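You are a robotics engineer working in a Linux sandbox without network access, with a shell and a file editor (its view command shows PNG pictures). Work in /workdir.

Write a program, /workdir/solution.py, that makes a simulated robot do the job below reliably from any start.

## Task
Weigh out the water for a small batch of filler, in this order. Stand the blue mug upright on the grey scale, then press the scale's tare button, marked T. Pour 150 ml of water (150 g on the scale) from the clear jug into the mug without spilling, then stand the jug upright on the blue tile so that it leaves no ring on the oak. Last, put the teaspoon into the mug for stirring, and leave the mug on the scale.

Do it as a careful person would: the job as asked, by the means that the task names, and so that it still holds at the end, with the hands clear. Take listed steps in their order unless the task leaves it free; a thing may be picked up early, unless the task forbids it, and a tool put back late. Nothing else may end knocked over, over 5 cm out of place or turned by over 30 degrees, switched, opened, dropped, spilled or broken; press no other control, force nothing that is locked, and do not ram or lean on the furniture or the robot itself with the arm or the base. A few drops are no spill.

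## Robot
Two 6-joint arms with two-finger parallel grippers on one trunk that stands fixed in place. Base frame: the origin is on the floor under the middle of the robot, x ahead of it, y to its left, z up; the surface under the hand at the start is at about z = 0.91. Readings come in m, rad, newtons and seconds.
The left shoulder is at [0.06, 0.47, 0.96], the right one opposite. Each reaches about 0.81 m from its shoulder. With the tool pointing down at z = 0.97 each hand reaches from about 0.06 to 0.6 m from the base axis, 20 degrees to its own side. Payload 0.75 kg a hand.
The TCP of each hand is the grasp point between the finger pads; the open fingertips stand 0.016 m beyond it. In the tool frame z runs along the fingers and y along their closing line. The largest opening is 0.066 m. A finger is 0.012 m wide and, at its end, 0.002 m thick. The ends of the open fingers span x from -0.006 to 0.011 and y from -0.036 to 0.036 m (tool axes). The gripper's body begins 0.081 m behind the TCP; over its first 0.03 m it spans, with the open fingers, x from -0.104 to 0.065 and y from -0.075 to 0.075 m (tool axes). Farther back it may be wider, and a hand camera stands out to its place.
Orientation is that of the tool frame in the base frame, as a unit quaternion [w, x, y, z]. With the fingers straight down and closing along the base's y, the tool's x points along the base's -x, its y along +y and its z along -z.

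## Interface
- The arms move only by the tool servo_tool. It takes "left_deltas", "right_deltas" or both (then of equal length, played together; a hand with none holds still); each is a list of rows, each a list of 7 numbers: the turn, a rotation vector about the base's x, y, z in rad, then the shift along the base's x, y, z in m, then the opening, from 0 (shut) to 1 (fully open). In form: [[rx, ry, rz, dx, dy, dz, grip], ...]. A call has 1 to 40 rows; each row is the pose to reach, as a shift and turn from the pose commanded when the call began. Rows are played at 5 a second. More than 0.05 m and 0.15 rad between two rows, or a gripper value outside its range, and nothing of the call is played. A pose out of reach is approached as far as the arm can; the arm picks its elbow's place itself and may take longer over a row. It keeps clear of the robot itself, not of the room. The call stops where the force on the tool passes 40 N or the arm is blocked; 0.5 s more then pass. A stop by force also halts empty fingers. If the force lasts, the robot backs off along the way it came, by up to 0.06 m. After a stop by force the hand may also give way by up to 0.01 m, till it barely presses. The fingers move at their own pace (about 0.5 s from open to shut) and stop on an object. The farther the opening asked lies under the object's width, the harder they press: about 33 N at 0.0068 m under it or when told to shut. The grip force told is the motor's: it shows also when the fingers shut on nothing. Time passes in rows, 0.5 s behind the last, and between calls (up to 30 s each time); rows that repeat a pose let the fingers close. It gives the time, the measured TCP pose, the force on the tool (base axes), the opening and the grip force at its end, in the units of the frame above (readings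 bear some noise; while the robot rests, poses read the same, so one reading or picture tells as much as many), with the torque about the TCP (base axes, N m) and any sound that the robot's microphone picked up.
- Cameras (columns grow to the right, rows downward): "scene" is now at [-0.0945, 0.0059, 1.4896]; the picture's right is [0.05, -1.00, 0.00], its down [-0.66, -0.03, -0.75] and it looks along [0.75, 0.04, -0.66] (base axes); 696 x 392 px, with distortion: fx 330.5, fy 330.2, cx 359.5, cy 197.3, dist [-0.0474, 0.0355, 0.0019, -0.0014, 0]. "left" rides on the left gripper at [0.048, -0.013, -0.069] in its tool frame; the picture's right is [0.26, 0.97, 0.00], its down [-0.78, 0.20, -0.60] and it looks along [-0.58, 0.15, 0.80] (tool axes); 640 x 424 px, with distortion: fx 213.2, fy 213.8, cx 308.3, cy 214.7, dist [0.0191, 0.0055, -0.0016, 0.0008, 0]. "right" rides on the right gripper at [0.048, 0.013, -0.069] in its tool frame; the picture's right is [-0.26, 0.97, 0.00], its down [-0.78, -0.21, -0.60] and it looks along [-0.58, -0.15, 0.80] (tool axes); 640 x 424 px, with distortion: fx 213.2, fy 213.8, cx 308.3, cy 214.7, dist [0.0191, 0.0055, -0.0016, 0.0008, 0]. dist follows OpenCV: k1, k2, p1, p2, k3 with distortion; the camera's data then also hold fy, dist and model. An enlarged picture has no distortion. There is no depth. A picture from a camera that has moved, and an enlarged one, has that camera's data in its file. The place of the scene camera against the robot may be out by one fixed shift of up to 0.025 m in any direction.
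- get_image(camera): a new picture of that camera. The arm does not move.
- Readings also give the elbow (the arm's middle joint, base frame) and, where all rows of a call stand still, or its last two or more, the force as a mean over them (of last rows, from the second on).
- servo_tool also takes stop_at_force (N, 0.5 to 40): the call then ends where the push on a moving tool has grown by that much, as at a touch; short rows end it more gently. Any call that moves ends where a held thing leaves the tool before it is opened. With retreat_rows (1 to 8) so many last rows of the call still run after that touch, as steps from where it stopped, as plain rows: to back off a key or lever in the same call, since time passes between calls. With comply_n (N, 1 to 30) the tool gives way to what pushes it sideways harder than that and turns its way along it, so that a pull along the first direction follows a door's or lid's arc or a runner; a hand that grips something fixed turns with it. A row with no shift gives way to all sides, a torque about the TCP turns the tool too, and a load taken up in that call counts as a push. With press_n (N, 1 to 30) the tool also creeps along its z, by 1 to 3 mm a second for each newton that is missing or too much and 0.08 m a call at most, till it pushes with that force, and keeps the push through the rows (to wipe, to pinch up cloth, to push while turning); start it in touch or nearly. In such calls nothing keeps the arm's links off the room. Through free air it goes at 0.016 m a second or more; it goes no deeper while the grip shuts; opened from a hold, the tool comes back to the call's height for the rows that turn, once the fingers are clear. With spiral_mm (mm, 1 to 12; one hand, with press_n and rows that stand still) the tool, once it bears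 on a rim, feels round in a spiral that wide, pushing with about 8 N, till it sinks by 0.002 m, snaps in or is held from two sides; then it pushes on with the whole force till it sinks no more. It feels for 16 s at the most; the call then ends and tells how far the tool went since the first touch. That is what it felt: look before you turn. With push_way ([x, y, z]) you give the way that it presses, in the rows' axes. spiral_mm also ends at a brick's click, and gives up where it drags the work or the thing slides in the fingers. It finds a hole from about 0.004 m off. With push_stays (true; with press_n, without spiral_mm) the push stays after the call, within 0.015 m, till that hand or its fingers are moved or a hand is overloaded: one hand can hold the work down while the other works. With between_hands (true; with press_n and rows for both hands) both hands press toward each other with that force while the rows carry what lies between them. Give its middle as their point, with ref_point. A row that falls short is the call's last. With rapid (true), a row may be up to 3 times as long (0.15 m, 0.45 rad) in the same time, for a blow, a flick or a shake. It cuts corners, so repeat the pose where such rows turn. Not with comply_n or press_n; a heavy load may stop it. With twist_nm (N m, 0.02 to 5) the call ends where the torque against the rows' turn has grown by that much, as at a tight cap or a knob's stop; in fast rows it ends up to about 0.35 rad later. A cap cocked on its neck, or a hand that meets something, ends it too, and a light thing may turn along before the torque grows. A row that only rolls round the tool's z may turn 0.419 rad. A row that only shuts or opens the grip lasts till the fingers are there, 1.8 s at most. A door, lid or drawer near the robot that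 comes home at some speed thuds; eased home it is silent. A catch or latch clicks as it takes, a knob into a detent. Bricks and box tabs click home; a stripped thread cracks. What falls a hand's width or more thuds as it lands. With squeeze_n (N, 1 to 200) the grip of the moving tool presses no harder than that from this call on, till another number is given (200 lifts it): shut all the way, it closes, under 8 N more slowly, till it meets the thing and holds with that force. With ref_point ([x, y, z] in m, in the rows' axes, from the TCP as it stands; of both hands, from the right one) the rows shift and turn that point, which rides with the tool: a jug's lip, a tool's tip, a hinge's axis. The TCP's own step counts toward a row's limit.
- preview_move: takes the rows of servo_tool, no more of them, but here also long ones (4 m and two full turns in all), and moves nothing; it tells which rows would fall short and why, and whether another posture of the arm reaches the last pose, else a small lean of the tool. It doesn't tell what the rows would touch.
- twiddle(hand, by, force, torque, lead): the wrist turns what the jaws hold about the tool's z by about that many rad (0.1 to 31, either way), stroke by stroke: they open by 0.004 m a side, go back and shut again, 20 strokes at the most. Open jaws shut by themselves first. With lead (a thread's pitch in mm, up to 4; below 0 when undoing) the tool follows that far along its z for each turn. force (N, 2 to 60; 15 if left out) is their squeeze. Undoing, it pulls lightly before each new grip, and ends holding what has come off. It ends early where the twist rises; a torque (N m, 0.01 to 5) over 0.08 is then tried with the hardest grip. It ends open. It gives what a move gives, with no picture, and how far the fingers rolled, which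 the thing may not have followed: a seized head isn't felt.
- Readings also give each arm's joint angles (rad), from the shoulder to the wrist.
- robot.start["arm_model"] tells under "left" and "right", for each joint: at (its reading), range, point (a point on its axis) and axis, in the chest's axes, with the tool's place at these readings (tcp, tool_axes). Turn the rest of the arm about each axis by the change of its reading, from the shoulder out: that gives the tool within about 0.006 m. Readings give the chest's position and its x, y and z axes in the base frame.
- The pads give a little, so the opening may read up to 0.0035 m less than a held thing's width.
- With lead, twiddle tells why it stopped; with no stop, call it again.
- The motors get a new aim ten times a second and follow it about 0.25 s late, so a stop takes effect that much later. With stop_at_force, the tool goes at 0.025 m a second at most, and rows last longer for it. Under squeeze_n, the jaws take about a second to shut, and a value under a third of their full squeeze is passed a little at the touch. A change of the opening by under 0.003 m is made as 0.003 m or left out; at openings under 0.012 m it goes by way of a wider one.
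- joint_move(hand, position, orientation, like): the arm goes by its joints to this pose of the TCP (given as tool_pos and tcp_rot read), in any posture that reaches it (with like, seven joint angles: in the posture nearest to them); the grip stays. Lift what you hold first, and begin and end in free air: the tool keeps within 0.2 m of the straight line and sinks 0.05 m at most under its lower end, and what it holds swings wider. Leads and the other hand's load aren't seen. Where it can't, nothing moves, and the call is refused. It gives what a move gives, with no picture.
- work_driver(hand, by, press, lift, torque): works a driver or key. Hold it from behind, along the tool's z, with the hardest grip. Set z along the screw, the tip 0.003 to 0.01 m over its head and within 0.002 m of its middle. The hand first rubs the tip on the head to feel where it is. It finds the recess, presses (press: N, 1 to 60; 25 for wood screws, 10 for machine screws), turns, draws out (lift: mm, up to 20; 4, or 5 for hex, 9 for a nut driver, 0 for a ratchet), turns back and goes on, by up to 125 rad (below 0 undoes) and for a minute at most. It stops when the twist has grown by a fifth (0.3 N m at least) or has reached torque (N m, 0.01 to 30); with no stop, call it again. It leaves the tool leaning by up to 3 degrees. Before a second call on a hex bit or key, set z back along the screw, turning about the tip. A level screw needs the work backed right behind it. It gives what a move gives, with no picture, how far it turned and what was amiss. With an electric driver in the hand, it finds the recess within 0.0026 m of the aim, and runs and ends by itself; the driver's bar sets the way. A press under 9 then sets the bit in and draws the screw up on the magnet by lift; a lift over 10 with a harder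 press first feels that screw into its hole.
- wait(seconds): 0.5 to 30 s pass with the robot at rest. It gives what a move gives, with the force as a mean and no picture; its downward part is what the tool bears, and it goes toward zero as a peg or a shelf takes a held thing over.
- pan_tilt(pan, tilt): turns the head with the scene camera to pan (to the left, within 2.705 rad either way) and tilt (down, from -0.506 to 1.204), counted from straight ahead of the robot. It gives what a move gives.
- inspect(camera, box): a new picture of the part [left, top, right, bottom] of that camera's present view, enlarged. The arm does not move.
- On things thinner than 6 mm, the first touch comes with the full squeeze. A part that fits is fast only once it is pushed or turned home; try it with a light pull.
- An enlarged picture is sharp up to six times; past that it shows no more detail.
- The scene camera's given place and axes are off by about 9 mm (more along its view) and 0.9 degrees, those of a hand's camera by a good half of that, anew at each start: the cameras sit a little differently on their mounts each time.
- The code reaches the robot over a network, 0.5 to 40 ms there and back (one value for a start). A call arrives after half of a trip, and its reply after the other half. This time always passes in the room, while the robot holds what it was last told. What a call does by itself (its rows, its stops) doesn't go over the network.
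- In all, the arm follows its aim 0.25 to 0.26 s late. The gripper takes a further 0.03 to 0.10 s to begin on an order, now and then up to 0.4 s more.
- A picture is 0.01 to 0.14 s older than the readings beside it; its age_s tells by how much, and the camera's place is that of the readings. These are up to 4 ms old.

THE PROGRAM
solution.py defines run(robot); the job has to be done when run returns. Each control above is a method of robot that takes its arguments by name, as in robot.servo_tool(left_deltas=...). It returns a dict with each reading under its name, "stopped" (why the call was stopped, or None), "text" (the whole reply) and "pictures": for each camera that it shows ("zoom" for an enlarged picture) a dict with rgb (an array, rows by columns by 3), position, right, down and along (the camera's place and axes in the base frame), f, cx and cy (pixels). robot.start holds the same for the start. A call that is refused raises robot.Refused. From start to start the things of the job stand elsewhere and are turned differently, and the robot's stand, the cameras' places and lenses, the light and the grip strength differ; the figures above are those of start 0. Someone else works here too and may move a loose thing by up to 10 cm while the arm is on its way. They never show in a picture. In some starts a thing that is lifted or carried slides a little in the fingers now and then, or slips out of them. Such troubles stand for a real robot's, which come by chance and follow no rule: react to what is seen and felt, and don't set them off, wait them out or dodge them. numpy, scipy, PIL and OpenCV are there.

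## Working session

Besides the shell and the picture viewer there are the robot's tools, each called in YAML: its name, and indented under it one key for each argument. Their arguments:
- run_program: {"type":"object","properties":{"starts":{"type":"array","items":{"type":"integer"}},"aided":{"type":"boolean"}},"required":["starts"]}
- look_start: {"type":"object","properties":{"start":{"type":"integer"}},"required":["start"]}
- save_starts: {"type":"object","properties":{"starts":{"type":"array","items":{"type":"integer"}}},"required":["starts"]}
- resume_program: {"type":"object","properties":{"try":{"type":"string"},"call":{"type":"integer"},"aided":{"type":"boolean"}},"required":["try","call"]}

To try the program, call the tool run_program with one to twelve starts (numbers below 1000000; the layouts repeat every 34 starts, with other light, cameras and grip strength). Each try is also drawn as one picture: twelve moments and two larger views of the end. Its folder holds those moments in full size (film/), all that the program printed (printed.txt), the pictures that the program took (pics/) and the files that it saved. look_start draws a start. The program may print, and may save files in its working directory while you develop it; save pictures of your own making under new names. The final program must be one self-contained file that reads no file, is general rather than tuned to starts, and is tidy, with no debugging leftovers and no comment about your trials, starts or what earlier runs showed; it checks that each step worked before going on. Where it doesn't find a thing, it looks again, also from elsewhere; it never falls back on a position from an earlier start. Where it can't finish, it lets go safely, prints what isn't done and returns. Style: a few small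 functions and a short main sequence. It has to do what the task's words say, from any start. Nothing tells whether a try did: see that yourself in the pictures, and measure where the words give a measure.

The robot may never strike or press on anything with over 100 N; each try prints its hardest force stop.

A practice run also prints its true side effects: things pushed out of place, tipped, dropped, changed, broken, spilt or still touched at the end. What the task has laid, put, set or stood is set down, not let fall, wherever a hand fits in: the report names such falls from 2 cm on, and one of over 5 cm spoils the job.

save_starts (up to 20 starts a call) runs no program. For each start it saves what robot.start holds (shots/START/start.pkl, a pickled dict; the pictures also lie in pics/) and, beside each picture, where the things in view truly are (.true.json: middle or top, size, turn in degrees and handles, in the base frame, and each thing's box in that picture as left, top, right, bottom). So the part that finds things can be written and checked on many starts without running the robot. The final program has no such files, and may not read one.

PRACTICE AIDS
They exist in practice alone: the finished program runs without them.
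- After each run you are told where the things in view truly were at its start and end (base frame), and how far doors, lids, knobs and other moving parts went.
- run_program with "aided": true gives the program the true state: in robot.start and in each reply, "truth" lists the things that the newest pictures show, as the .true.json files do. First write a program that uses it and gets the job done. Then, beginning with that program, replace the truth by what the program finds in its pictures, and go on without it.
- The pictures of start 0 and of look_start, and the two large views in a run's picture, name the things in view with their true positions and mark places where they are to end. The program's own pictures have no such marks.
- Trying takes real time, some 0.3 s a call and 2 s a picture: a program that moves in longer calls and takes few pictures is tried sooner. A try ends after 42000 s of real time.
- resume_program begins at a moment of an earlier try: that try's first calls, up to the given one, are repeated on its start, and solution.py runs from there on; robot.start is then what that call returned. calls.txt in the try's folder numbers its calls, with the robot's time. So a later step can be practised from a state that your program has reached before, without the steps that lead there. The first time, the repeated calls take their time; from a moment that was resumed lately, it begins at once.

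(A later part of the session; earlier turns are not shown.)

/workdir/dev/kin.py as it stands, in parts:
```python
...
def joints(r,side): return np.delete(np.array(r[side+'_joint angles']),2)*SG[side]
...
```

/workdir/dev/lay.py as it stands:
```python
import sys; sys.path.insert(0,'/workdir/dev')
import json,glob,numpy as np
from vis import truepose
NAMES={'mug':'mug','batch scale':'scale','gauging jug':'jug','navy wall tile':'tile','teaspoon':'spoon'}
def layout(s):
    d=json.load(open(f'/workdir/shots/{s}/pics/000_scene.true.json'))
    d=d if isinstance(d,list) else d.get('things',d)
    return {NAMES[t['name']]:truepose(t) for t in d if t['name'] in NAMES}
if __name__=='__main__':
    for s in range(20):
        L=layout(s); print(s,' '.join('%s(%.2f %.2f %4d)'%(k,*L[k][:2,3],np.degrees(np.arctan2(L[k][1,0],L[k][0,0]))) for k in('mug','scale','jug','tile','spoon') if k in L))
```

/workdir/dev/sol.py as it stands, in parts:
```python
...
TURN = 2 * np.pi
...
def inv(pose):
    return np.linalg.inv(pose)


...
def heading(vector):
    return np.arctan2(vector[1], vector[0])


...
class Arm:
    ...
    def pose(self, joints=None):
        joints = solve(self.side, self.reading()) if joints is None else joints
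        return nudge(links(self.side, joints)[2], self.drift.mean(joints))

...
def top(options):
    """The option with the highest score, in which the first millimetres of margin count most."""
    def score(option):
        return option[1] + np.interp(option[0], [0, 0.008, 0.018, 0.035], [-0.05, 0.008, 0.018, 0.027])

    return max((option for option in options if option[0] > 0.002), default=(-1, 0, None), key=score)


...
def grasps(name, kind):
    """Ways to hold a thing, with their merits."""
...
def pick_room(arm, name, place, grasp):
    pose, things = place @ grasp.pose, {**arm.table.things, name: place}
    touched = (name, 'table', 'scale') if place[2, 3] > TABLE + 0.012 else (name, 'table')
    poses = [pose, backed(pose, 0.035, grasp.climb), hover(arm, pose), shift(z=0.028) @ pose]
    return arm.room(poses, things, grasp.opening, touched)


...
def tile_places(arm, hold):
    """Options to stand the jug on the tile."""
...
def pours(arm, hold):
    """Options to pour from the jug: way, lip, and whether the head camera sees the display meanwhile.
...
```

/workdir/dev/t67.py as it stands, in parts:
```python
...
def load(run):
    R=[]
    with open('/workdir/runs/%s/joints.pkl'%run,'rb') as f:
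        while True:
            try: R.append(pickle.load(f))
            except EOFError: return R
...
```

View /workdir/runs/056_start170/film.png

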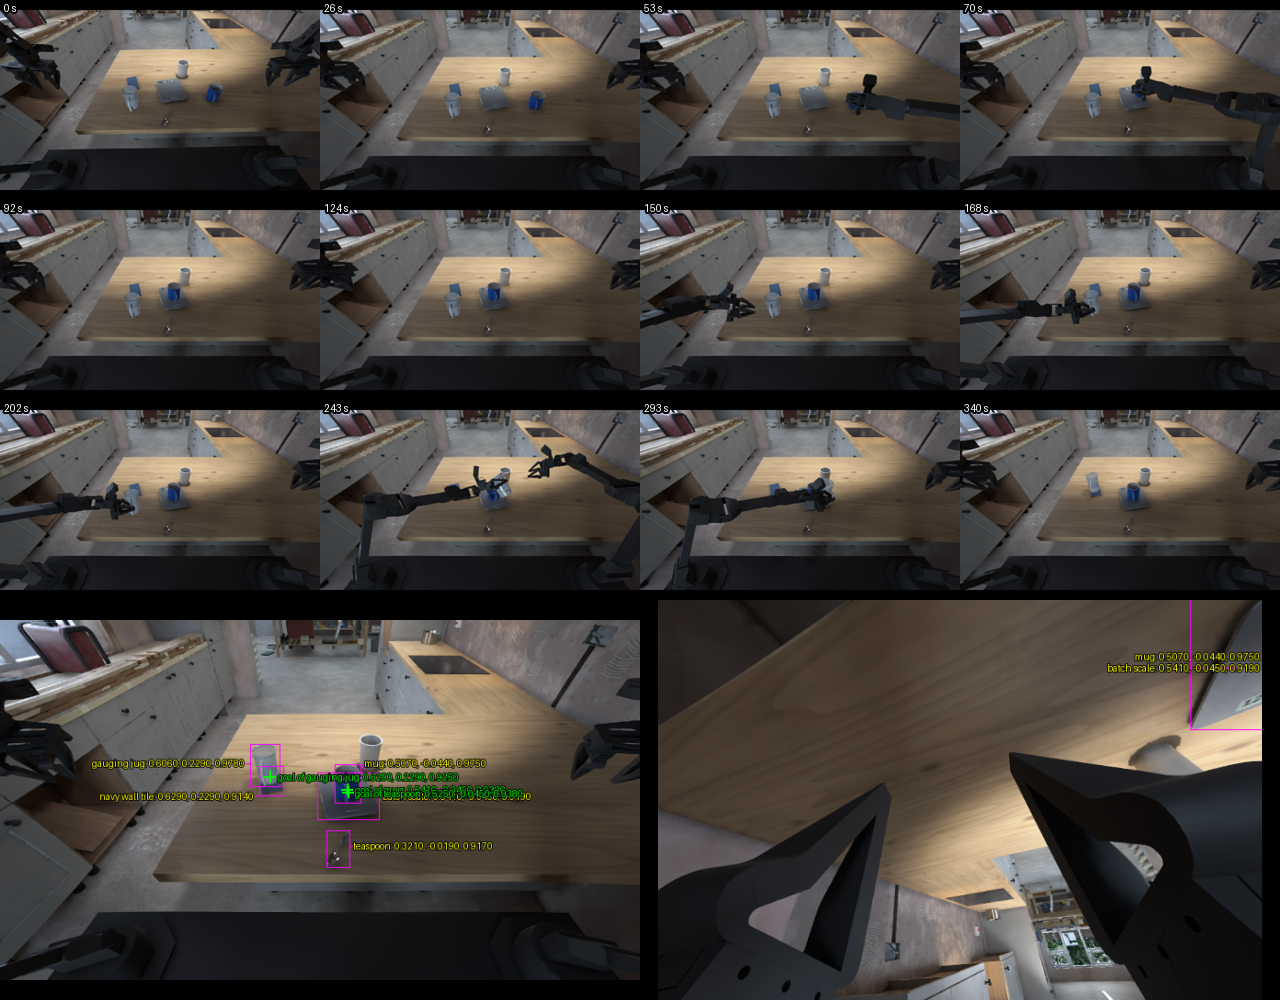

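```bash
cd /workdir && L=runs/056_start170/log.txt; awk '/STEP pour/{f=1} f' $L | grep -v "inspect\|get_image\|register \[\|-- match\|-- locate" | cut -c1-150 | head -190
```

```text
   == STEP pour the water wall 459 cpu 17
   CHECKPOINT pour 103
   -- update mug True (536 -54 928 y-170 t0)
   -- update jug True (420 189 910 y-170 t0)
   >> take jug
106 servo_tool t148.1 l n22 p[ 302.   258.3 1040. ] F[3.1 1.  6.6] w34.0
107 servo_tool t148.8 l n1 p[ 305.1  260.4 1040.5] F[-11.1   1.8  -3.4] w34.0
108 servo_tool t149.5 l n1 p[ 306.5  259.  1043. ] F[-10.    5.9  -4.6] w34.0
   -- register  n168 [  2.8  -3.4   2.3  -2.4   5.3 -11.7]
   -- spin jug (420 189 910 y-170 t0) (420 189 910 y-170 t0)
111 servo_tool t152.6 l n7 p[ 326.9  206.6 1005.7] F[-9.8  7.2 -1.2] w34.0
112 servo_tool t153.3 l n1 p[ 326.6  205.6 1004.8] F[ 2.9 -0.1  4.9] w34.0
113 servo_tool t154.0 l n1 p[ 323.7  205.7 1002.9] F[12.4 -7.  -0.8] w34.0
114 servo_tool t154.7 l n1 p[ 324.2  206.7 1004.9] F[14.4 -4.3  0.3] w34.0
   -- register  n143 [ 1.7 -2.1 -1.3 -9.9  0.2 -4.4]
117 servo_tool t156.8 l n4 p[334.7 175.4 989. ] F[-10.2   8.7   0.1] w34.0
118 servo_tool t157.6 l n1 p[335.2 175.1 986.9] F[-11.3   4.   -0.1] w34.0
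   -- register  n125 [-1.6  1.9  0.6  2.2 -3.4 -1.5]
121 servo_tool t159.2 l n1 p[336.3 174.6 987.9] F[-9.9  3.9  3.4] w9.3
122 servo_tool t160.4 l n3 p[ 336.5  173.3 1007.9] F[  0.5  -0.6 -13. ] w8.5 H[13 55 15] t8 f917
   -- register  n70 [-3.  -0.4  0.9  5.7 -7.8 10.9]
   -- track 14 (414 189 925 y-175 t7) ERR [-1.2  1.1 -1.3] yaw -174 tilt 8
   -- update mug True (536 -54 928 y-170 t0)
   >> recover
   >> put_back
   -- register  n63 [-3.9 -0.6 -1.2  4.8 -3.1 14.4]
   -- track 1 (413 188 926 y-174 t7) ERR [-1.8  1.8 -1.7] yaw -174 tilt 8
   >> set_down
130 servo_tool t165.9 l n3 p[ 336.   174.9 1007. ] F[2.4 1.5 4.7] w8.5 H[13 57 15] t1 f929
   -- register  n84 [-0.9 -2.7  0.3  3.8 -4.8  2.8]
   -- track 5 (421 187 928 y-171 t2) ERR [2.3 0.7 0.2] yaw -170 tilt 2
134 servo_tool t168.8 l n2 p[ 333.1  172.6 1000.6] F[2.7 1.8 4.6] w8.5 H[13 56 15] t0 f925
135 servo_tool t169.5 l n1 p[332.  173.4 992.9] F[ 1.  -1.8  4.5] w8.5 H[14 57 16] t0 f917
136 servo_tool t170.2 l n1 p[332.1 171.9 988.8] F[ 0.5 -1.9  5.4] w8.5 H[14 57 16] t0 f913
137 servo_tool t170.9 l n1 p[331.6 171.7 985.4] F[ 0.3 -1.6  5.5] w8.5 H[14 57 15] t0 f910
138 servo_tool t171.7 l n1 p[331.6 171.2 985. ] F[ 1.6 -1.5  9.6] w8.5 H[14 58 15] t1 f909
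   -- descend [  0.   -1.9  -1.1 -15.5  -6.5  -2.3]
   >> release
139 servo_tool t172.9 l n1 p[331.7 171.  985.2] F[ 1.2 -1.5  0.3] w33.5
140 servo_tool t175.0 l n8 p[ 303.8  232.6 1009.8] F[12.4 -8.4 -1.8] w33.5
141 servo_tool t181.0 l n27 p[ 292.1  526.2 1190.9] F[ 1.7 -1.6 -9.3] w33.5
142 servo_tool t182.1 r n3 p[ 290.9 -510.7 1192.4] F[ 0.6  1.5 -3.1] w33.5
   -- update scale True (548 -51 910 y100 t0)
   -- update tile True (637 225 910 y17 t0)
   -- update cup True (735 -149 910 y171 t0)
   -- update spoon True (328 -25 910 y156 t0)
   -- update mug True (536 -54 928 y-170 t0)
   -- update jug True (418 188 910 y-168 t0)
   -- update mug True (536 -54 928 y-170 t0)
   -- update jug True (418 188 910 y-168 t0)
   >> take jug
151 servo_tool t189.6 l n22 p[ 305.2  250.5 1042.2] F[3.3 1.  7. ] w33.5
   -- register  n171 [ 0.7  0.6  0.7  0.9  2.6 -0.1]
   -- spin jug (418 188 910 y-168 t0) (418 188 910 y-168 t0)
154 servo_tool t192.5 l n7 p[ 322.4  201.3 1003. ] F[-11.2   8.8  -0.3] w33.5
   -- register  n142 [-0.6  1.1 -0.3 -1.4 -0.2  3.7]
157 servo_tool t194.6 l n4 p[331.1 173.1 985.9] F[-9.9  8.6 -0.1] w33.5
   -- register  n140 [ 0.9 -0.2  0.3 -1.1  0.3 -7.6]
160 servo_tool t196.1 l n1 p[332.4 171.8 987. ] F[-6.2  6.6 -0.5] w9.7
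161 servo_tool t197.2 l n3 p[ 334.5  174.  1008.3] F[ -0.5  -2.6 -13.1] w9.2 H[15 55 17] t6 f919
   -- register  n75 [ 0.4 -2.5  0.5  1.9 -4.7 -5.6]
   -- track 12 (413 186 924 y-169 t6) ERR [ 1.9  0.9 -3.3] yaw -168 tilt 6
165 servo_tool t200.1 l n2 p[ 335.3  172.9 1020.5] F[  0.2  -0.6 -13.4] w9.2 H[15 54 17] t6 f931
   -- register  n76 [-3.3 -2.4  0.6  4.3 -5.8 12.2]
   -- track 1 (413 185 935 y-169 t7) ERR [ 1.2  0.7 -2.6] yaw -168 tilt 6
   -- update mug True (536 -54 928 y-170 t0)
   >> watch
170 servo_tool t207.4 r n23 p[ 552.2 -264.1 1105. ] F[-17.5  -2.2  -4.9] w65.6
   -- register  n142 [ -5.7  -0.9  -0.5  -4.6 -21.4 -15.8]
   -- read_display 0.93 0
173 servo_tool t209.5 l n3 p[ 324.7  130.4 1021.1] F[-10.4  10.3  -3.4] w9.2 H[16 55 16] t5 f933
174 servo_tool t210.6 l n3 p[ 313.2   87.7 1020.4] F[-9.4 11.8 -4.6] w9.2 H[16 56 16] t4 f934
175 servo_tool t211.9 l n3 p[ 300.7   46.1 1036.5] F[-8.6 14.  -3.3] w9.2 H[16 55 16] t3 f952
176 servo_tool t213.0 l n3 p[ 289.7    3.9 1035.5] F[-8.3 15.  -3.6] w9.2 H[17 55 16] t2 f952
177 servo_tool t214.1 l n3 p[ 280.2  -37.3 1028.1] F[-9.4 14.3 -3.4] w9.2 H[17 55 16] t2 f945
178 servo_tool t215.2 l n3 p[ 266.6  -80.5 1028.8] F[-10.   15.3  -3.2] w9.2 H[18 56 16] t2 f947
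179 servo_tool t216.4 l n3 p[ 256.5 -124.4 1015.4] F[-9.1 18.1 -2.5] w9.1 H[20 56 16] t2 f934
180 servo_tool t217.5 l n3 p[ 296.  -127.9 1021.1] F[-10.3  18.1  -2.4] w9.1 H[19 56 16] t2 f939
181 servo_tool t218.6 l n3 p[ 337.3 -134.2 1037.3] F[-12.3  18.6  -3.9] w9.1 H[21 56 16] t2 f954
182 servo_tool t219.7 l n3 p[ 375.  -138.9 1048.8] F[-15.3  22.   -7.9] w9.0 H[22 56 17] t4 f964
183 servo_tool t220.4 l n1 p[ 376.1 -137.2 1046.3] F[  9.4 -16.6  -5.7] w9.0 H[22 56 17] t5 f961
   -- register  n0 [0. 0. 0. 0. 0. 0.]
   -- register  n0 [0. 0. 0. 0. 0. 0.]
   -- track 11 (464 -125 959 y-175 t6) ERR [ 5.9 -5.3 -3.7] yaw -172 tilt 5
189 servo_tool t223.6 l n3 p[ 379.6 -132.9 1054.9] F[ 16.9 -22.8  -5.7] w9.0 H[20 57 17] t4 f965
190 servo_tool t224.8 l n3 p[ 382.8 -131.7 1066.1] F[ 11.2 -18.9 -10.5] w9.0 H[18 56 17] t12 f966
191 servo_tool t226.0 l n3 p[ 389.7 -124.7 1079.4] F[ 11.8 -21.3  -8.3] w9.0 H[19 57 13] t18 f968
192 servo_tool t227.1 l n3 p[ 394.5 -119.6 1090.4] F[ 13.9 -22.4  -6.5] w8.9 H[19 57  9] t24 f970
193 servo_tool t228.0 l n2 p[ 398.3 -114.4 1098. ] F[ 14.7 -23.   -5.4] w8.8 H[19 56  8] t28 f972
194 servo_tool t228.7 l n1 p[ 400.2 -111.5 1100.6] F[ 16.1 -21.7  -5.7] w8.8 H[19 56  8] t27 f975
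   -- read_display 0.94 0
   -- register  n0 [0. 0. 0. 0. 0. 0.]
   -- track 25 (448 -122 995 y-168 t31) ERR [ 2.2 -3.5 -3.9] yaw -164 tilt 27
199 servo_tool t231.6 l n3 p[ 399.4 -110.8 1105.5] F[ 1.2 -5.   3.2] w8.8 H[19 57  3] t29 f980
200 servo_tool t232.5 l n2 p[ 399.1 -110.8 1105.7] F[ 0.9 -1.7  4.2] w8.7 H[19 58 -2] t30 f979
201 servo_tool t233.2 l n1 p[ 401.4 -109.9 1105.7] F[ 0.6 -3.2  3.5] w8.6 H[20 58 -4] t30 f979
   >> stream
202 servo_tool t234.0 l n1 p[ 403.4 -108.4 1106.3] F[ 2.3 -4.   3.7] w8.6 H[19 57 -4] t31 f979
   -- read_display 0.95 0
204 servo_tool t234.7 l n1 p[ 404.4 -107.2 1107.6] F[ 2.6 -5.6  3.6] w8.6 H[20 57 -4] t33 f978
   -- read_display 0.95 0
206 servo_tool t235.5 l n1 p[ 406.3 -105.4 1109.4] F[-1.  -1.9  1.9] w8.6 H[19 58 -5] t34 f979
   -- read_display 0.95 0
208 servo_tool t236.2 l n1 p[ 407.6 -103.8 1112.2] F[ 2.2 -4.7  4.5] w8.6 H[19 57 -5] t36 f979
   -- read_display 0.95 0
210 servo_tool t237.2 l n1 p[ 408.9 -102.4 1113. ] F[ 0.3 -3.1  3. ] w8.6 H[18 57 -5] t37 f980
   -- read_display 0.95 0
212 servo_tool t238.0 l n1 p[ 411.3 -100.4 1115.2] F[ 2.7 -4.6  2.9] w8.6 H[18 57 -5] t38 f980
   -- read_display 0.95 0
214 servo_tool t238.7 l n1 p[ 413.   -98.6 1118. ] F[-1.3  0.   2.1] w8.6 H[18 57 -5] t39 f982
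   -- read_display 0.94 0
216 servo_tool t239.6 l n1 p[ 414.7  -96.2 1119.3] F[ 2.3 -5.6  3.1] w8.6 H[18 57 -5] t41 f982
   -- read_display 0.95 0
218 servo_tool t240.3 l n1 p[ 416.1  -94.8 1120.9] F[ 1.8 -3.8  3.4] w8.6 H[19 56 -6] t42 f983
   -- read_display 0.94 0
220 servo_tool t241.1 l n1 p[ 417.   -93.2 1122.1] F[ 3.2 -5.3  3.5] w8.5 H[18 57 -6] t43 f983
   -- read_display 0.95 0
222 servo_tool t241.9 l n1 p[ 417.8  -92.1 1124.6] F[ 1.8 -4.1  4.2] w8.5 H[18 56 -7] t45 f985
   -- read_display 0.94 0
224 servo_tool t242.6 l n1 p[ 418.6  -91.2 1125.2] F[ 2.4 -4.   4.7] w8.5 H[17 56 -7] t47 f984
   -- read_display 0.95 0
226 servo_tool t243.4 l n1 p[ 419.1  -90.2 1125.9] F[ 1.6 -3.6  4.5] w8.5 H[18 56 -6] t47 f985
   -- read_display 0.96 0
228 servo_tool t244.2 l n1 p[ 419.8  -90.1 1125. ] F[-3.   3.4  1.9] w8.5 H[17 57 -7] t49 f983
   -- read_display 0.96 0
230 servo_tool t244.9 l n1 p[ 421.   -89.  1127.1] F[-0.5 -1.7  3.4] w8.5 H[17 56 -7] t51 f985
   -- read_display 0.97 0
232 servo_tool t245.7 l n1 p[ 422.3  -88.3 1127.3] F[-1.1 -1.1  3.5] w8.5 H[17 56 -7] t52 f985
   -- read_display 0.96 0
234 servo_tool t246.4 l n1 p[ 424.   -87.4 1128.7] F[ 2.2 -3.6  3. ] w8.5 H[17 55 -7] t53 f985
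   -- read_display 0.97 0
236 servo_tool t247.2 l n1 p[ 424.5  -85.8 1129.6] F[ 2.  -3.3  3. ] w8.5 H[17 56 -7] t55 f986
   -- read_display 0.97 0
238 servo_tool t247.9 l n1 p[ 425.7  -84.2 1130.5] F[ 2.7 -3.8  4.3] w8.5 H[16 55 -8] t56 f987
   -- read_display 0.97 0
240 servo_tool t248.7 l n1 p[ 426.9  -83.1 1131.3] F[ 2.3 -3.1  3.1] w8.5 H[17 55 -8] t58 f988
   -- read_display 0.97 2
242 servo_tool t249.5 l n1 p[ 428.3  -81.8 1132.2] F[ 3.5 -4.8  4.3] w8.5 H[16 55 -8] t59 f989
   -- read_display 0.94 10
244 servo_tool t250.2 l n1 p[ 429.7  -80.5 1132.5] F[ 0.1 -1.4  2.9] w8.5 H[16 55 -7] t60 f989
   -- read_display 0.94 21
246 servo_tool t251.0 l n1 p[ 430.9  -79.3 1132.4] F[-2.2  1.2  2.3] w8.4 H[16 55 -8] t62 f989
   -- read_display 0.94 32
248 servo_tool t251.8 l n1 p[ 431.5  -78.2 1133. ] F[ 4.8 -4.   3.3] w8.4 H[16 55 -8] t63 f990
   -- read_display 0.96 44
250 servo_tool t252.5 l n1 p[ 430.7  -78.  1133.8] F[ 2.4 -1.6  3.6] w8.4 H[15 55 -8] t63 f991
   -- read_display 0.92 53
252 servo_tool t253.3 l n1 p[ 429.1  -78.1 1133.4] F[-0.2  0.4  2.3] w8.4 H[15 55 -8] t64 f991
   -- read_display 0.94 61
254 servo_tool t254.1 l n1 p[ 428.3  -77.7 1132.7] F[ 4.1 -4.8  4.5] w8.4 H[15 55 -8] t64 f990
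   -- read_display 0.94 66
256 servo_tool t254.8 l n1 p[ 426.8  -77.3 1133.5] F[ 1.1 -1.6  4.6] w8.4 H[15 54 -8] t65 f991
   -- read_display 0.92 73
258 servo_tool t255.6 l n1 p[ 425.3  -76.7 1131. ] F[ 3.9 -5.6  4.6] w8.4 H[15 54 -8] t65 f989
   -- read_display 0.92 79
260 servo_tool t256.3 l n1 p[ 424.   -76.  1132.7] F[ 1.3 -2.5  3.8] w8.4 H[15 54 -8] t66 f991
   -- read_display 0.94 83
262 servo_tool t257.1 l n1 p[ 423.6  -75.8 1132. ] F[-0.7 -0.9  3.8] w8.4 H[16 54 -8] t67 f990
   -- read_display 0.94 89
264 servo_tool t257.8 l n1 p[ 422.9  -75.8 1131.9] F[ 0.1 -2.5  3.7] w8.4 H[15 54 -8] t67 f991
   -- read_display 0.94 94
266 servo_tool t258.6 l n1 p[ 422.4  -75.6 1131.8] F[ 2.8 -3.4  4.8] w8.4 H[15 54 -8] t68 f991
   -- read_display 0.93 100
268 servo_tool t259.4 l n1 p[ 421.3  -75.3 1132.6] F[ 0.2 -2.7  3.9] w8.4 H[15 54 -9] t68 f992
   -- read_display 0.93 104
270 servo_tool t260.1 l n1 p[ 420.7  -75.2 1132.3] F[-0.5 -0.8  3.4] w8.4 H[15 54 -8] t69 f992
   -- read_display 0.92 109
272 servo_tool t260.9 l n1 p[ 420.5  -75.2 1131.5] F[ 3.6 -4.5  5.3] w8.4 H[15 53 -9] t70 f991
   -- read_display 0.92 115
274 servo_tool t261.6 l n1 p[ 419.6  -74.8 1131.9] F[ 0.4 -1.9  4. ] w8.4 H[15 53 -8] t70 f992
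   -- read_display 0.91 120
276 servo_tool t262.4 l n1 p[ 418.3  -74.5 1132.5] F[ 3.1 -3.4  4.7] w8.3 H[15 53 -9] t71 f993
   -- read_display 0.91 125
278 servo_tool t263.4 l n2 p[ 423.9  -76.1 1133.3] F[ -1.3   2.2 -12.4] w8.3 H[15 54 -8] t67 f992
279 servo_tool t264.5 l n3 p[ 431.3  -76.  1135.1] F[ -0.3   1.9 -12.4] w8.3 H[16 55 -8] t64 f992
280 servo_tool t265.6 l n3 p[ 426.1  -83.3 1130.6] F[ -0.4   2.7 -12.5] w8.3 H[16 55 -9] t55 f987
281 servo_tool t266.8 l n3 p[ 417.9  -91.8 1125.4] F[  0.4   1.9 -12.5] w8.3 H[17 56 -8] t46 f985
282 servo_tool t267.9 l n3 p[ 411.8  -98.8 1120.5] F[  0.8   1.  -11.4] w8.3 H[19 56 -9] t37 f986
283 servo_tool t269.0 l n3 p[ 402.4 -108.1 1107.3] F[ -0.3   2.9 -10.9] w8.3 H[20 57 -9] t28 f982
284 servo_tool t270.1 l n3 p[ 394.6 -117.  1097.9] F[-7.2 12.6 -6.7] w8.3 H[21 57 -9] t20 f983
285 servo_tool t271.2 l n3 p[ 389.7 -126.  1079.1] F[-11.6  19.8  -2.8] w8.3 H[23 57 -9] t11 f979
286 servo_tool t272.4 l n3 p[ 383.4 -130.5 1063.3] F[-9.7 15.8 -0.8] w8.3 H[25 57 -8] t3 f979
287 servo_tool t273.5 l n3 p[ 380.4 -135.6 1046.8] F[-9.8 17.8  0.4] w8.3 H[26 56 -8] t7 f967
   >> recover
   >> release
288 servo_tool t274.2 r n1 p[ 554.8 -263.  1102.5] F[15.   2.   5.2] w65.6
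289 servo_tool t276.4 r n8 p[ 542.7 -297.8 1170.2] F[ 2.1  0.9 -7.5] w65.6
290 servo_tool t281.5 r n23 p[ 292.5 -509.7 1188.9] F[ 9.2 -3.5  9.7] w65.6
   -- update scale True (548 -51 910 y100 t0)
   -- update tile True (637 224 910 y17 t0)
```

```bash
cd /workdir && cat dev/t60.py; cat > dev/t85.py <<'EOF'
import sys,pickle; sys.path.insert(0,'/workdir/dev')
import sol, dbg; from sol import *
for run in sys.argv[1:]:
    table,_,n=pickle.load(open('runs/%s/ck_pour.pkl'%run,'rb'))
    print(run,{k:(np.round(v[:2,3],3),round(np.degrees(heading(v[:,0])))) for k,v in table.things.items()})
    for arm in table.arms:
        for g,m in grasps('jug','loop'):
            pr=pick_room(arm,'jug',table.things['jug'],g)
            if pr>0.002:
                h=inv(g.pose); o=[x for x in pours(arm,h) if x[0]>0.002]; p=top(o); t=top(tile_places(arm,h))
                print(arm.side,'az %.2f pitch %.2f'%(heading(g.pose[:,2]),-np.arcsin(g.pose[2,2])),'pick %.0f pour %.0f (n%d max %.0f) merit %.3f tile %.0f'%(1e3*pr,1e3*p[0],len(o),1e3*max([x[0] for x in o]+[-1]),p[1],1e3*t[0]), p[2] and np.round(np.degrees([p[2][0]%TURN,p[2][1]])))
EOF
python dev/t85.py 056_start150 056_start170 056_start152 056_start147
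```

```text
"""kinematic dry run of all steps with the real planners; optional mover"""
import sys; sys.path.insert(0,'/workdir/dev')
import sol, time, os; os.nice(5)
from sol import *
from lay import layout
class Tb:
    def update(s,n): return True
    def search(s,n,e,**k): return n in s.things
    def blind(s,c): return 0
class Dummy(Arm):
    def __init__(s,side,table):
        s.side,s.table=side,table; s.drift,s.offset=Drift(side),np.zeros(6); s.load=None; s.hold=np.eye(4); s.mount=shift(.048,0,-.069)
        s.goal=solve(side,tool([0.3,0.52*np.sign(SHOULDER[side][1]),1.175],0,1.25)); s.opening=WIDEST; s.climb=1
    def reading(s): return links(s.side,s.goal)[2]
    def width(s): return max(s.opening,0.006)
    def play(s,goals,*a,**k):
        if s.load in RADIUS and len(goals)>5 and s.table.note:
            f=[1000*(put(links(s.side,g)[2]@s.hold,SKIN[s.load])[:,2].min()-TABLE) for g in goals]
            s.table.out.append('n%d %.0f/%.0f'%(len(f),np.mean(f),max(f))); s.table.falls+=f
            s.table.paths.append((s.load,[links(s.side,g)[2]@s.hold for g in goals],dict(s.table.things)))
        s.goal=goals[-1]
    def travel(s,t,*a):
        s.table.note=True
        try: Arm.travel(s,t,*a)
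        finally: s.table.note=False
    def settle(s,*a): pass
    def descend(s,pose,push=0): s.goal=s.joints_for(pose)
    def look(s): pass
    def track(s): return 0
sol.confirm=lambda *a:[]; sol.spin=lambda v,n,p,*a:p; sol.TARGET=0; sol.read_scale=lambda *a:0; sol.weigh=lambda t:0; sol.holds_spoon=lambda t:True
sol.refine=lambda v,n,p,*a:(p,1)
_take=sol.take
def take(a,n,g):
    a.table.out.append('%s %s p%.2f%s'%(a.side[0],n,np.arcsin(-g.pose[2,2]),' loop%+.2f'%heading(g.pose[:,2]) if not g.climb else '')); _take(a,n,g)
sol.take=take
_best=sol.best
def best(o,what):
    o=list(o); m=top(o)[0]; M.append('%s:%.0f'%(what.split()[0][:2]+what.split()[-1][:2],1000*m)) if m<0.007 else 0
    return _best(o,what)
sol.best=best; M=[]
def overlap(T,name):
    pts=put(T[name],SKIN[name]); return clearance(np.c_[pts,np.zeros(len(pts))],without(T,name))<0.004
LAY=[layout(k) for k in range(20)]
def points(n,P): return put(P,SKIN[n] if n in SKIN else SCALE_TOP if n=='scale' else TILE_TOP)
def mixed(s,rng):
    while True:
        c=LAY[s]['scale'][:2,3]+rng.normal(size=2)*0.015; T={'scale':flat(*c,rng.uniform(0,TURN) if rng.random()<.5 else rng.normal(-1.57,.2))}
        for n in('mug','jug','tile','spoon'):
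            L=LAY[rng.integers(20)]; T[n]=flat(*(c+L[n][:2,3]-L['scale'][:2,3]+rng.normal(size=2)*0.01),rng.uniform(0,TURN))
        ok=all(clearance(np.c_[p,np.zeros(len(p))],without(T,n))>0.02 and p[:,0].min()>0.21 for n in T for p in [points(n,T[n])*[1,1,0]+[0,0,TABLE]])
        if ok and size((T['tile'][:3,3]-SHOULDER['left'])[:2])<0.78 and size((T['mug'][:3,3]-SHOULDER['right'])[:2])<0.72: return T
def one(job):
    s,seed=job; rng=np.random.default_rng(seed*100+s)
    t=Tb(); t.things=T=mixed(s,rng) if seed and sys.argv[2]=='mix' else layout(s); T['cup']=flat(T['scale'][0,3]+0.19,T['scale'][1,3]-0.09,0)
    if clearance(np.r_[T['cup'][:3,3]+[0,0,.01],.045][None],without(T,'cup'))<0: del T['cup']
    t.arms=[Dummy('left',t),Dummy('right',t)]; t.out=[]; t.falls=[]; t.paths=[]; t.note=False; t.wet=False; t.grams=0; t.zoom=lambda *a:None
    t.wide=Tb(); t.wide.camera=shift(-.09,0,1.49); t0=time.time(); moved=''
    if seed and sys.argv[2]=='mix': moved=' '.join('%s(%.2f %.2f %.0f)'%(n[:2],*P[:2,3],np.degrees(heading(P[:,0]))) for n,P in T.items() if n!='cup')
    elif seed:
        name=sys.argv[2].split(',')[seed%len(sys.argv[2].split(','))]; old=T[name]
        for _ in range(100):
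            a=rng.uniform(0,TURN); d=rng.uniform(0.04,0.1); T[name]=shift(d*np.cos(a),d*np.sin(a))@old@rot('z',rng.uniform(-.25,.25))
            if not overlap(T,name) and T[name][0,3]>0.25: break
        moved='%s(%.3f %.3f %.0f)'%(name,*T[name][:2,3],np.degrees(heading(T[name][:,0])))
    res='ok'; M.clear()
    for step in (stand_mug,tare,pour,stand_jug,add_spoon):
        try: step(t)
        except Trouble as e: res='FAIL %s: %s'%(step.__name__,e); break
    if 'mug' in T: t.out.append('off %.0f %.0f'%tuple(1000*put(inv(T['scale']),T['mug'][:3,3])[:2]))
    if not seed or res!='ok' or len(sys.argv)>3 and M: print('%2d/%d'%(s,seed),moved,res,', '.join(t.out) if not seed else '',M,'%.0fs'%(time.time()-t0),flush=True)
    return res=='ok',t.falls,t.paths
if __name__=='__main__':
    from multiprocessing import Pool
    import pickle
    seeds=eval(sys.argv[1]); R=Pool(2).map(one,[(s,k) for k in seeds for s in range(20)],1)
    f=np.concatenate([r[1] for r in R]); print(sum(r[0] for r in R),'of',len(R),'falls mean %.0f >50: %.2f >70: %.2f n %.0f'%(f.mean(),(f>50).mean(),(f>70).mean(),len(f)/len(R)))
    pickle.dump(R,open('/tmp/paths.pkl','wb'))
056_start150 {'scale': (array([ 0.5, -0.1]), 7), 'jug': (array([0.3, 0.1]), 149), 'tile': (array([0.6, 0.3]), 86), 'cup': (array([ 0.7, -0.1]), 171), 'spoon': (array([ 0.4, -0.1]), -97), 'mug': (array([ 0.5, -0. ]), -160)}
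left az 1.72 pitch 0.35 pick 35 pour -1000 (n0 max -1000) merit 0.000 tile 35 None
left az 1.72 pitch 0.50 pick 33 pour 15 (n1 max 15) merit -0.014 tile 35 [ 51. 220.]
left az 1.72 pitch 0.70 pick 27 pour -1000 (n0 max -1000) merit 0.000 tile 35 None
left az 1.92 pitch 0.35 pick 35 pour -1000 (n0 max -1000) merit 0.000 tile 35 None
left az 1.92 pitch 0.50 pick 35 pour 3 (n1 max 3) merit -0.014 tile 35 [ 53. 220.]
left az 1.92 pitch 0.70 pick 35 pour 6 (n1 max 6) merit -0.014 tile 35 [ 51. 220.]
056_start170 {'scale': (array([ 0.5, -0.1]), 100), 'jug': (array([0.4, 0.2]), -170), 'tile': (array([0.6, 0.2]), 17), 'cup': (array([ 0.7, -0.1]), 171), 'spoon': (array([ 0.3, -0. ]), 156), 'mug': (array([ 0.5, -0.1]), -170)}
left az 1.72 pitch 0.35 pick 27 pour 11 (n1 max 11) merit -0.014 tile 35 [ 40. 220.]
left az 1.72 pitch 0.50 pick 33 pour 26 (n2 max 26) merit -0.014 tile 35 [ 39. 220.]
left az 1.72 pitch 0.70 pick 27 pour 3 (n1 max 3) merit -0.014 tile 35 [ 48. 220.]
left az 1.92 pitch 0.35 pick 16 pour -1000 (n0 max -1000) merit 0.000 tile 35 None
left az 1.92 pitch 0.50 pick 15 pour -1000 (n0 max -1000) merit 0.000 tile 35 None
left az 1.92 pitch 0.70 pick 16 pour 8 (n2 max 8) merit -0.014 tile 35 [ 39. 220.]
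right az -1.72 pitch 0.35 pick 35 pour 34 (n6 max 34) merit -0.010 tile -1000 [338. 154.]
right az -1.72 pitch 0.50 pick 18 pour 34 (n9 max 34) merit -0.015 tile -1000 [326. 140.]
right az -1.92 pitch 0.35 pick 9 pour 19 (n3 max 19) merit -0.015 tile -1000 [334. 140.]
right az -1.92 pitch 0.50 pick 18 pour 10 (n8 max 25) merit -0.002 tile -1000 [317. 180.]
right az -1.92 pitch 0.70 pick 4 pour 33 (n15 max 34) merit -0.006 tile -1000 [318. 167.]
056_start152 {'scale': (array([ 0.5, -0. ]), -87), 'jug': (array([0.4, 0.2]), -167), 'tile': (array([0.6, 0.2]), 71), 'cup': (array([ 0.7, -0.1]), 170), 'spoon': (array([ 0.4, -0.2]), 73), 'mug': (array([ 0.5, -0. ]), -49)}
left az 1.72 pitch 0.35 pick 33 pour 25 (n9 max 34) merit 0.020 tile 35 [ 28. 206.]
left az 1.72 pitch 0.50 pick 33 pour 29 (n8 max 34) merit 0.020 tile 35 [ 26. 206.]
left az 1.72 pitch 0.70 pick 27 pour 12 (n7 max 12) merit 0.021 tile 35 [ 35. 206.]
left az 1.92 pitch 0.35 pick 21 pour 19 (n7 max 34) merit 0.016 tile 34 [ 32. 220.]
left az 1.92 pitch 0.50 pick 15 pour 13 (n4 max 22) merit 0.016 tile 35 [ 31. 220.]
left az 1.92 pitch 0.70 pick 15 pour 24 (n5 max 24) merit 0.016 tile 35 [ 28. 220.]
right az -1.72 pitch 0.35 pick 28 pour 33 (n15 max 34) merit 0.002 tile -1000 [328. 140.]
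right az -1.72 pitch 0.50 pick 12 pour 29 (n20 max 34) merit 0.016 tile -1000 [318. 140.]
right az -1.92 pitch 0.35 pick 18 pour 18 (n12 max 34) merit 0.008 tile -1000 [325. 140.]
right az -1.92 pitch 0.50 pick 27 pour 10 (n14 max 34) merit 0.028 tile -1000 [320. 180.]
right az -1.92 pitch 0.70 pick 3 pour 33 (n18 max 34) merit 0.024 tile -1000 [321. 167.]
056_start147 {'scale': (array([0.6, 0. ]), 105), 'jug': (array([0.4, 0.2]), 52), 'tile': (array([0.7, 0.3]), 92), 'cup': (array([ 0.8, -0.1]), 174), 'spoon': (array([ 0.3, -0. ]), 123), 'mug': (array([0.6, 0. ]), -137)}
left az -1.72 pitch 0.35 pick 21 pour 15 (n4 max 15) merit -0.006 tile 33 [237. 193.]
left az -1.72 pitch 0.50 pick 33 pour 23 (n7 max 23) merit -0.001 tile 27 [237. 180.]
left az -1.72 pitch 0.70 pick 27 pour 24 (n9 max 24) merit -0.005 tile 28 [238. 167.]
left az -1.92 pitch 0.35 pick 35 pour 19 (n3 max 19) merit -0.002 tile 35 [233. 180.]
left az -1.92 pitch 0.50 pick 35 pour 25 (n6 max 25) merit -0.006 tile 31 [232. 167.]
left az -1.92 pitch 0.70 pick 35 pour 32 (n8 max 32) merit -0.010 tile 35 [233. 154.]
```

```bash
cd /workdir && python - <<'EOF'
import pickle,numpy as np
np.set_printoptions(precision=2,suppress=True,linewidth=200)
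f=open('runs/056_start170/joints.pkl','rb')
while True:
    try: d=pickle.load(f)
    except EOFError: break
    if d['side']=='left' and 183<=d['n']<=280 and (d['n']%4==0): print(d['n'],'goal',d['goal'],'cmd',d['cmd'][-1],'q',d['q'],'raw',np.array(d['raw']) if d['raw'] is not None else None)
EOF
python - <<'EOF'
import pickle,glob
d=pickle.load(open(sorted(glob.glob('/workdir/shots/*/start.pkl'))[0],'rb'))
for j in d['arm_model']['left']['joints'] if 'joints' in d['arm_model']['left'] else []: print(j)
EOF
```

```text
192 goal [-0.94  0.68  1.12 -1.82  0.36  1.51] cmd [-0.96  0.64  1.1  -1.7   0.34  1.48] q [-0.96  0.7   1.11 -1.75  0.32  1.51] raw [ 0.96  0.5   0.    1.31  1.75  0.33 -1.51]
200 goal [-0.9   0.73  1.16 -2.19  0.58  1.91] cmd [-0.9   0.72  1.15 -2.15  0.59  1.88] q [-0.91  0.73  1.15 -2.16  0.58  1.89] raw [ 0.91  0.53  0.    1.35  2.16  0.58 -1.89]
204 goal [-0.9   0.73  1.16 -2.23  0.61  1.9 ] cmd [-0.89  0.72  1.16 -2.21  0.62  1.9 ] q [-0.9   0.73  1.16 -2.23  0.61  1.91] raw [ 0.9   0.53  0.    1.36  2.23  0.61 -1.91]
208 goal [-0.89  0.73  1.17 -2.27  0.63  1.9 ] cmd [-0.88  0.72  1.16 -2.25  0.64  1.89] q [-0.89  0.73  1.17 -2.28  0.64  1.91] raw [ 0.89  0.53  0.    1.36  2.27  0.64 -1.9 ]
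212 goal [-0.88  0.73  1.18 -2.31  0.66  1.89] cmd [-0.88  0.72  1.17 -2.29  0.67  1.88] q [-0.88  0.73  1.17 -2.3   0.66  1.89] raw [ 0.88  0.53  0.    1.37  2.3   0.66 -1.89]
216 goal [-0.88  0.73  1.18 -2.34  0.69  1.88] cmd [-0.87  0.72  1.17 -2.33  0.7   1.87] q [-0.87  0.73  1.18 -2.34  0.69  1.87] raw [ 0.87  0.54  0.    1.38  2.34  0.69 -1.87]
220 goal [-0.87  0.73  1.19 -2.38  0.71  1.87] cmd [-0.86  0.72  1.18 -2.37  0.72  1.86] q [-0.87  0.73  1.19 -2.38  0.71  1.87] raw [ 0.87  0.54  0.    1.38  2.38  0.71 -1.87]
224 goal [-0.87  0.74  1.19 -2.43  0.74  1.86] cmd [-0.86  0.73  1.19 -2.41  0.75  1.85] q [-0.87  0.74  1.19 -2.43  0.74  1.87] raw [ 0.87  0.54  0.    1.39  2.43  0.74 -1.87]
228 goal [-0.87  0.74  1.2  -2.47  0.76  1.86] cmd [-0.86  0.73  1.19 -2.45  0.77  1.85] q [-0.87  0.74  1.2  -2.46  0.76  1.85] raw [ 0.87  0.55  0.    1.4   2.46  0.76 -1.85]
232 goal [-0.87  0.75  1.2  -2.51  0.79  1.85] cmd [-0.86  0.74  1.2  -2.5   0.8   1.84] q [-0.87  0.75  1.2  -2.5   0.79  1.85] raw [ 0.87  0.55  0.    1.4   2.5   0.79 -1.85]
236 goal [-0.87  0.75  1.21 -2.55  0.81  1.83] cmd [-0.86  0.74  1.2  -2.54  0.82  1.83] q [-0.87  0.75  1.2  -2.54  0.81  1.84] raw [ 0.87  0.56  0.    1.4   2.54  0.81 -1.84]
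240 goal [-0.87  0.76  1.21 -2.59  0.84  1.82] cmd [-0.86  0.75  1.21 -2.57  0.85  1.81] q [-0.87  0.75  1.21 -2.59  0.83  1.83] raw [ 0.87  0.56  0.    1.41  2.59  0.83 -1.83]
244 goal [-0.87  0.76  1.22 -2.63  0.86  1.81] cmd [-0.86  0.75  1.21 -2.61  0.87  1.8 ] q [-0.87  0.76  1.21 -2.63  0.85  1.82] raw [ 0.87  0.56  0.    1.41  2.63  0.85 -1.82]
248 goal [-0.87  0.76  1.22 -2.67  0.88  1.79] cmd [-0.86  0.75  1.21 -2.63  0.89  1.78] q [-0.87  0.76  1.22 -2.65  0.87  1.8 ] raw [ 0.87  0.57  0.    1.41  2.64  0.87 -1.8 ]
252 goal [-0.87  0.77  1.23 -2.7   0.9   1.77] cmd [-0.86  0.76  1.22 -2.63  0.91  1.76] q [-0.87  0.77  1.22 -2.65  0.9   1.78] raw [ 0.87  0.57  0.    1.41  2.65  0.9  -1.78]
256 goal [-0.87  0.77  1.23 -2.74  0.92  1.75] cmd [-0.86  0.76  1.22 -2.63  0.93  1.75] q [-0.87  0.77  1.22 -2.65  0.92  1.76] raw [ 0.87  0.58  0.    1.42  2.65  0.92 -1.76]
260 goal [-0.87  0.78  1.23 -2.77  0.94  1.73] cmd [-0.86  0.77  1.22 -2.63  0.95  1.73] q [-0.87  0.77  1.23 -2.65  0.94  1.74] raw [ 0.87  0.58  0.    1.43  2.65  0.94 -1.74]
264 goal [-0.86  0.78  1.23 -2.81  0.96  1.71] cmd [-0.86  0.77  1.23 -2.63  0.97  1.71] q [-0.87  0.78  1.23 -2.65  0.96  1.73] raw [ 0.87  0.58  0.    1.43  2.65  0.96 -1.73]
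268 goal [-0.86  0.78  1.24 -2.84  0.98  1.69] cmd [-0.86  0.77  1.23 -2.63  0.99  1.68] q [-0.86  0.78  1.24 -2.64  0.97  1.7 ] raw [ 0.87  0.58  0.    1.43  2.65  0.97 -1.7 ]
272 goal [-0.86  0.79  1.24 -2.88  1.    1.67] cmd [-0.86  0.78  1.23 -2.63  1.01  1.66] q [-0.86  0.78  1.24 -2.64  0.99  1.68] raw [ 0.86  0.59  0.    1.43  2.64  0.99 -1.68]
276 goal [-0.86  0.79  1.24 -2.91  1.01  1.65] cmd [-0.86  0.78  1.23 -2.63  1.02  1.64] q [-0.86  0.78  1.24 -2.64  1.    1.65] raw [ 0.86  0.59  0.    1.44  2.64  1.   -1.65]
280 goal [-1.01  0.76  1.1  -1.52  0.28  1.77] cmd [-0.86  0.7   1.18 -2.53  0.82  1.83] q [-0.86  0.75  1.21 -2.55  0.82  1.83] raw [ 0.86  0.56  0.    1.4   2.55  0.83 -1.83]
```

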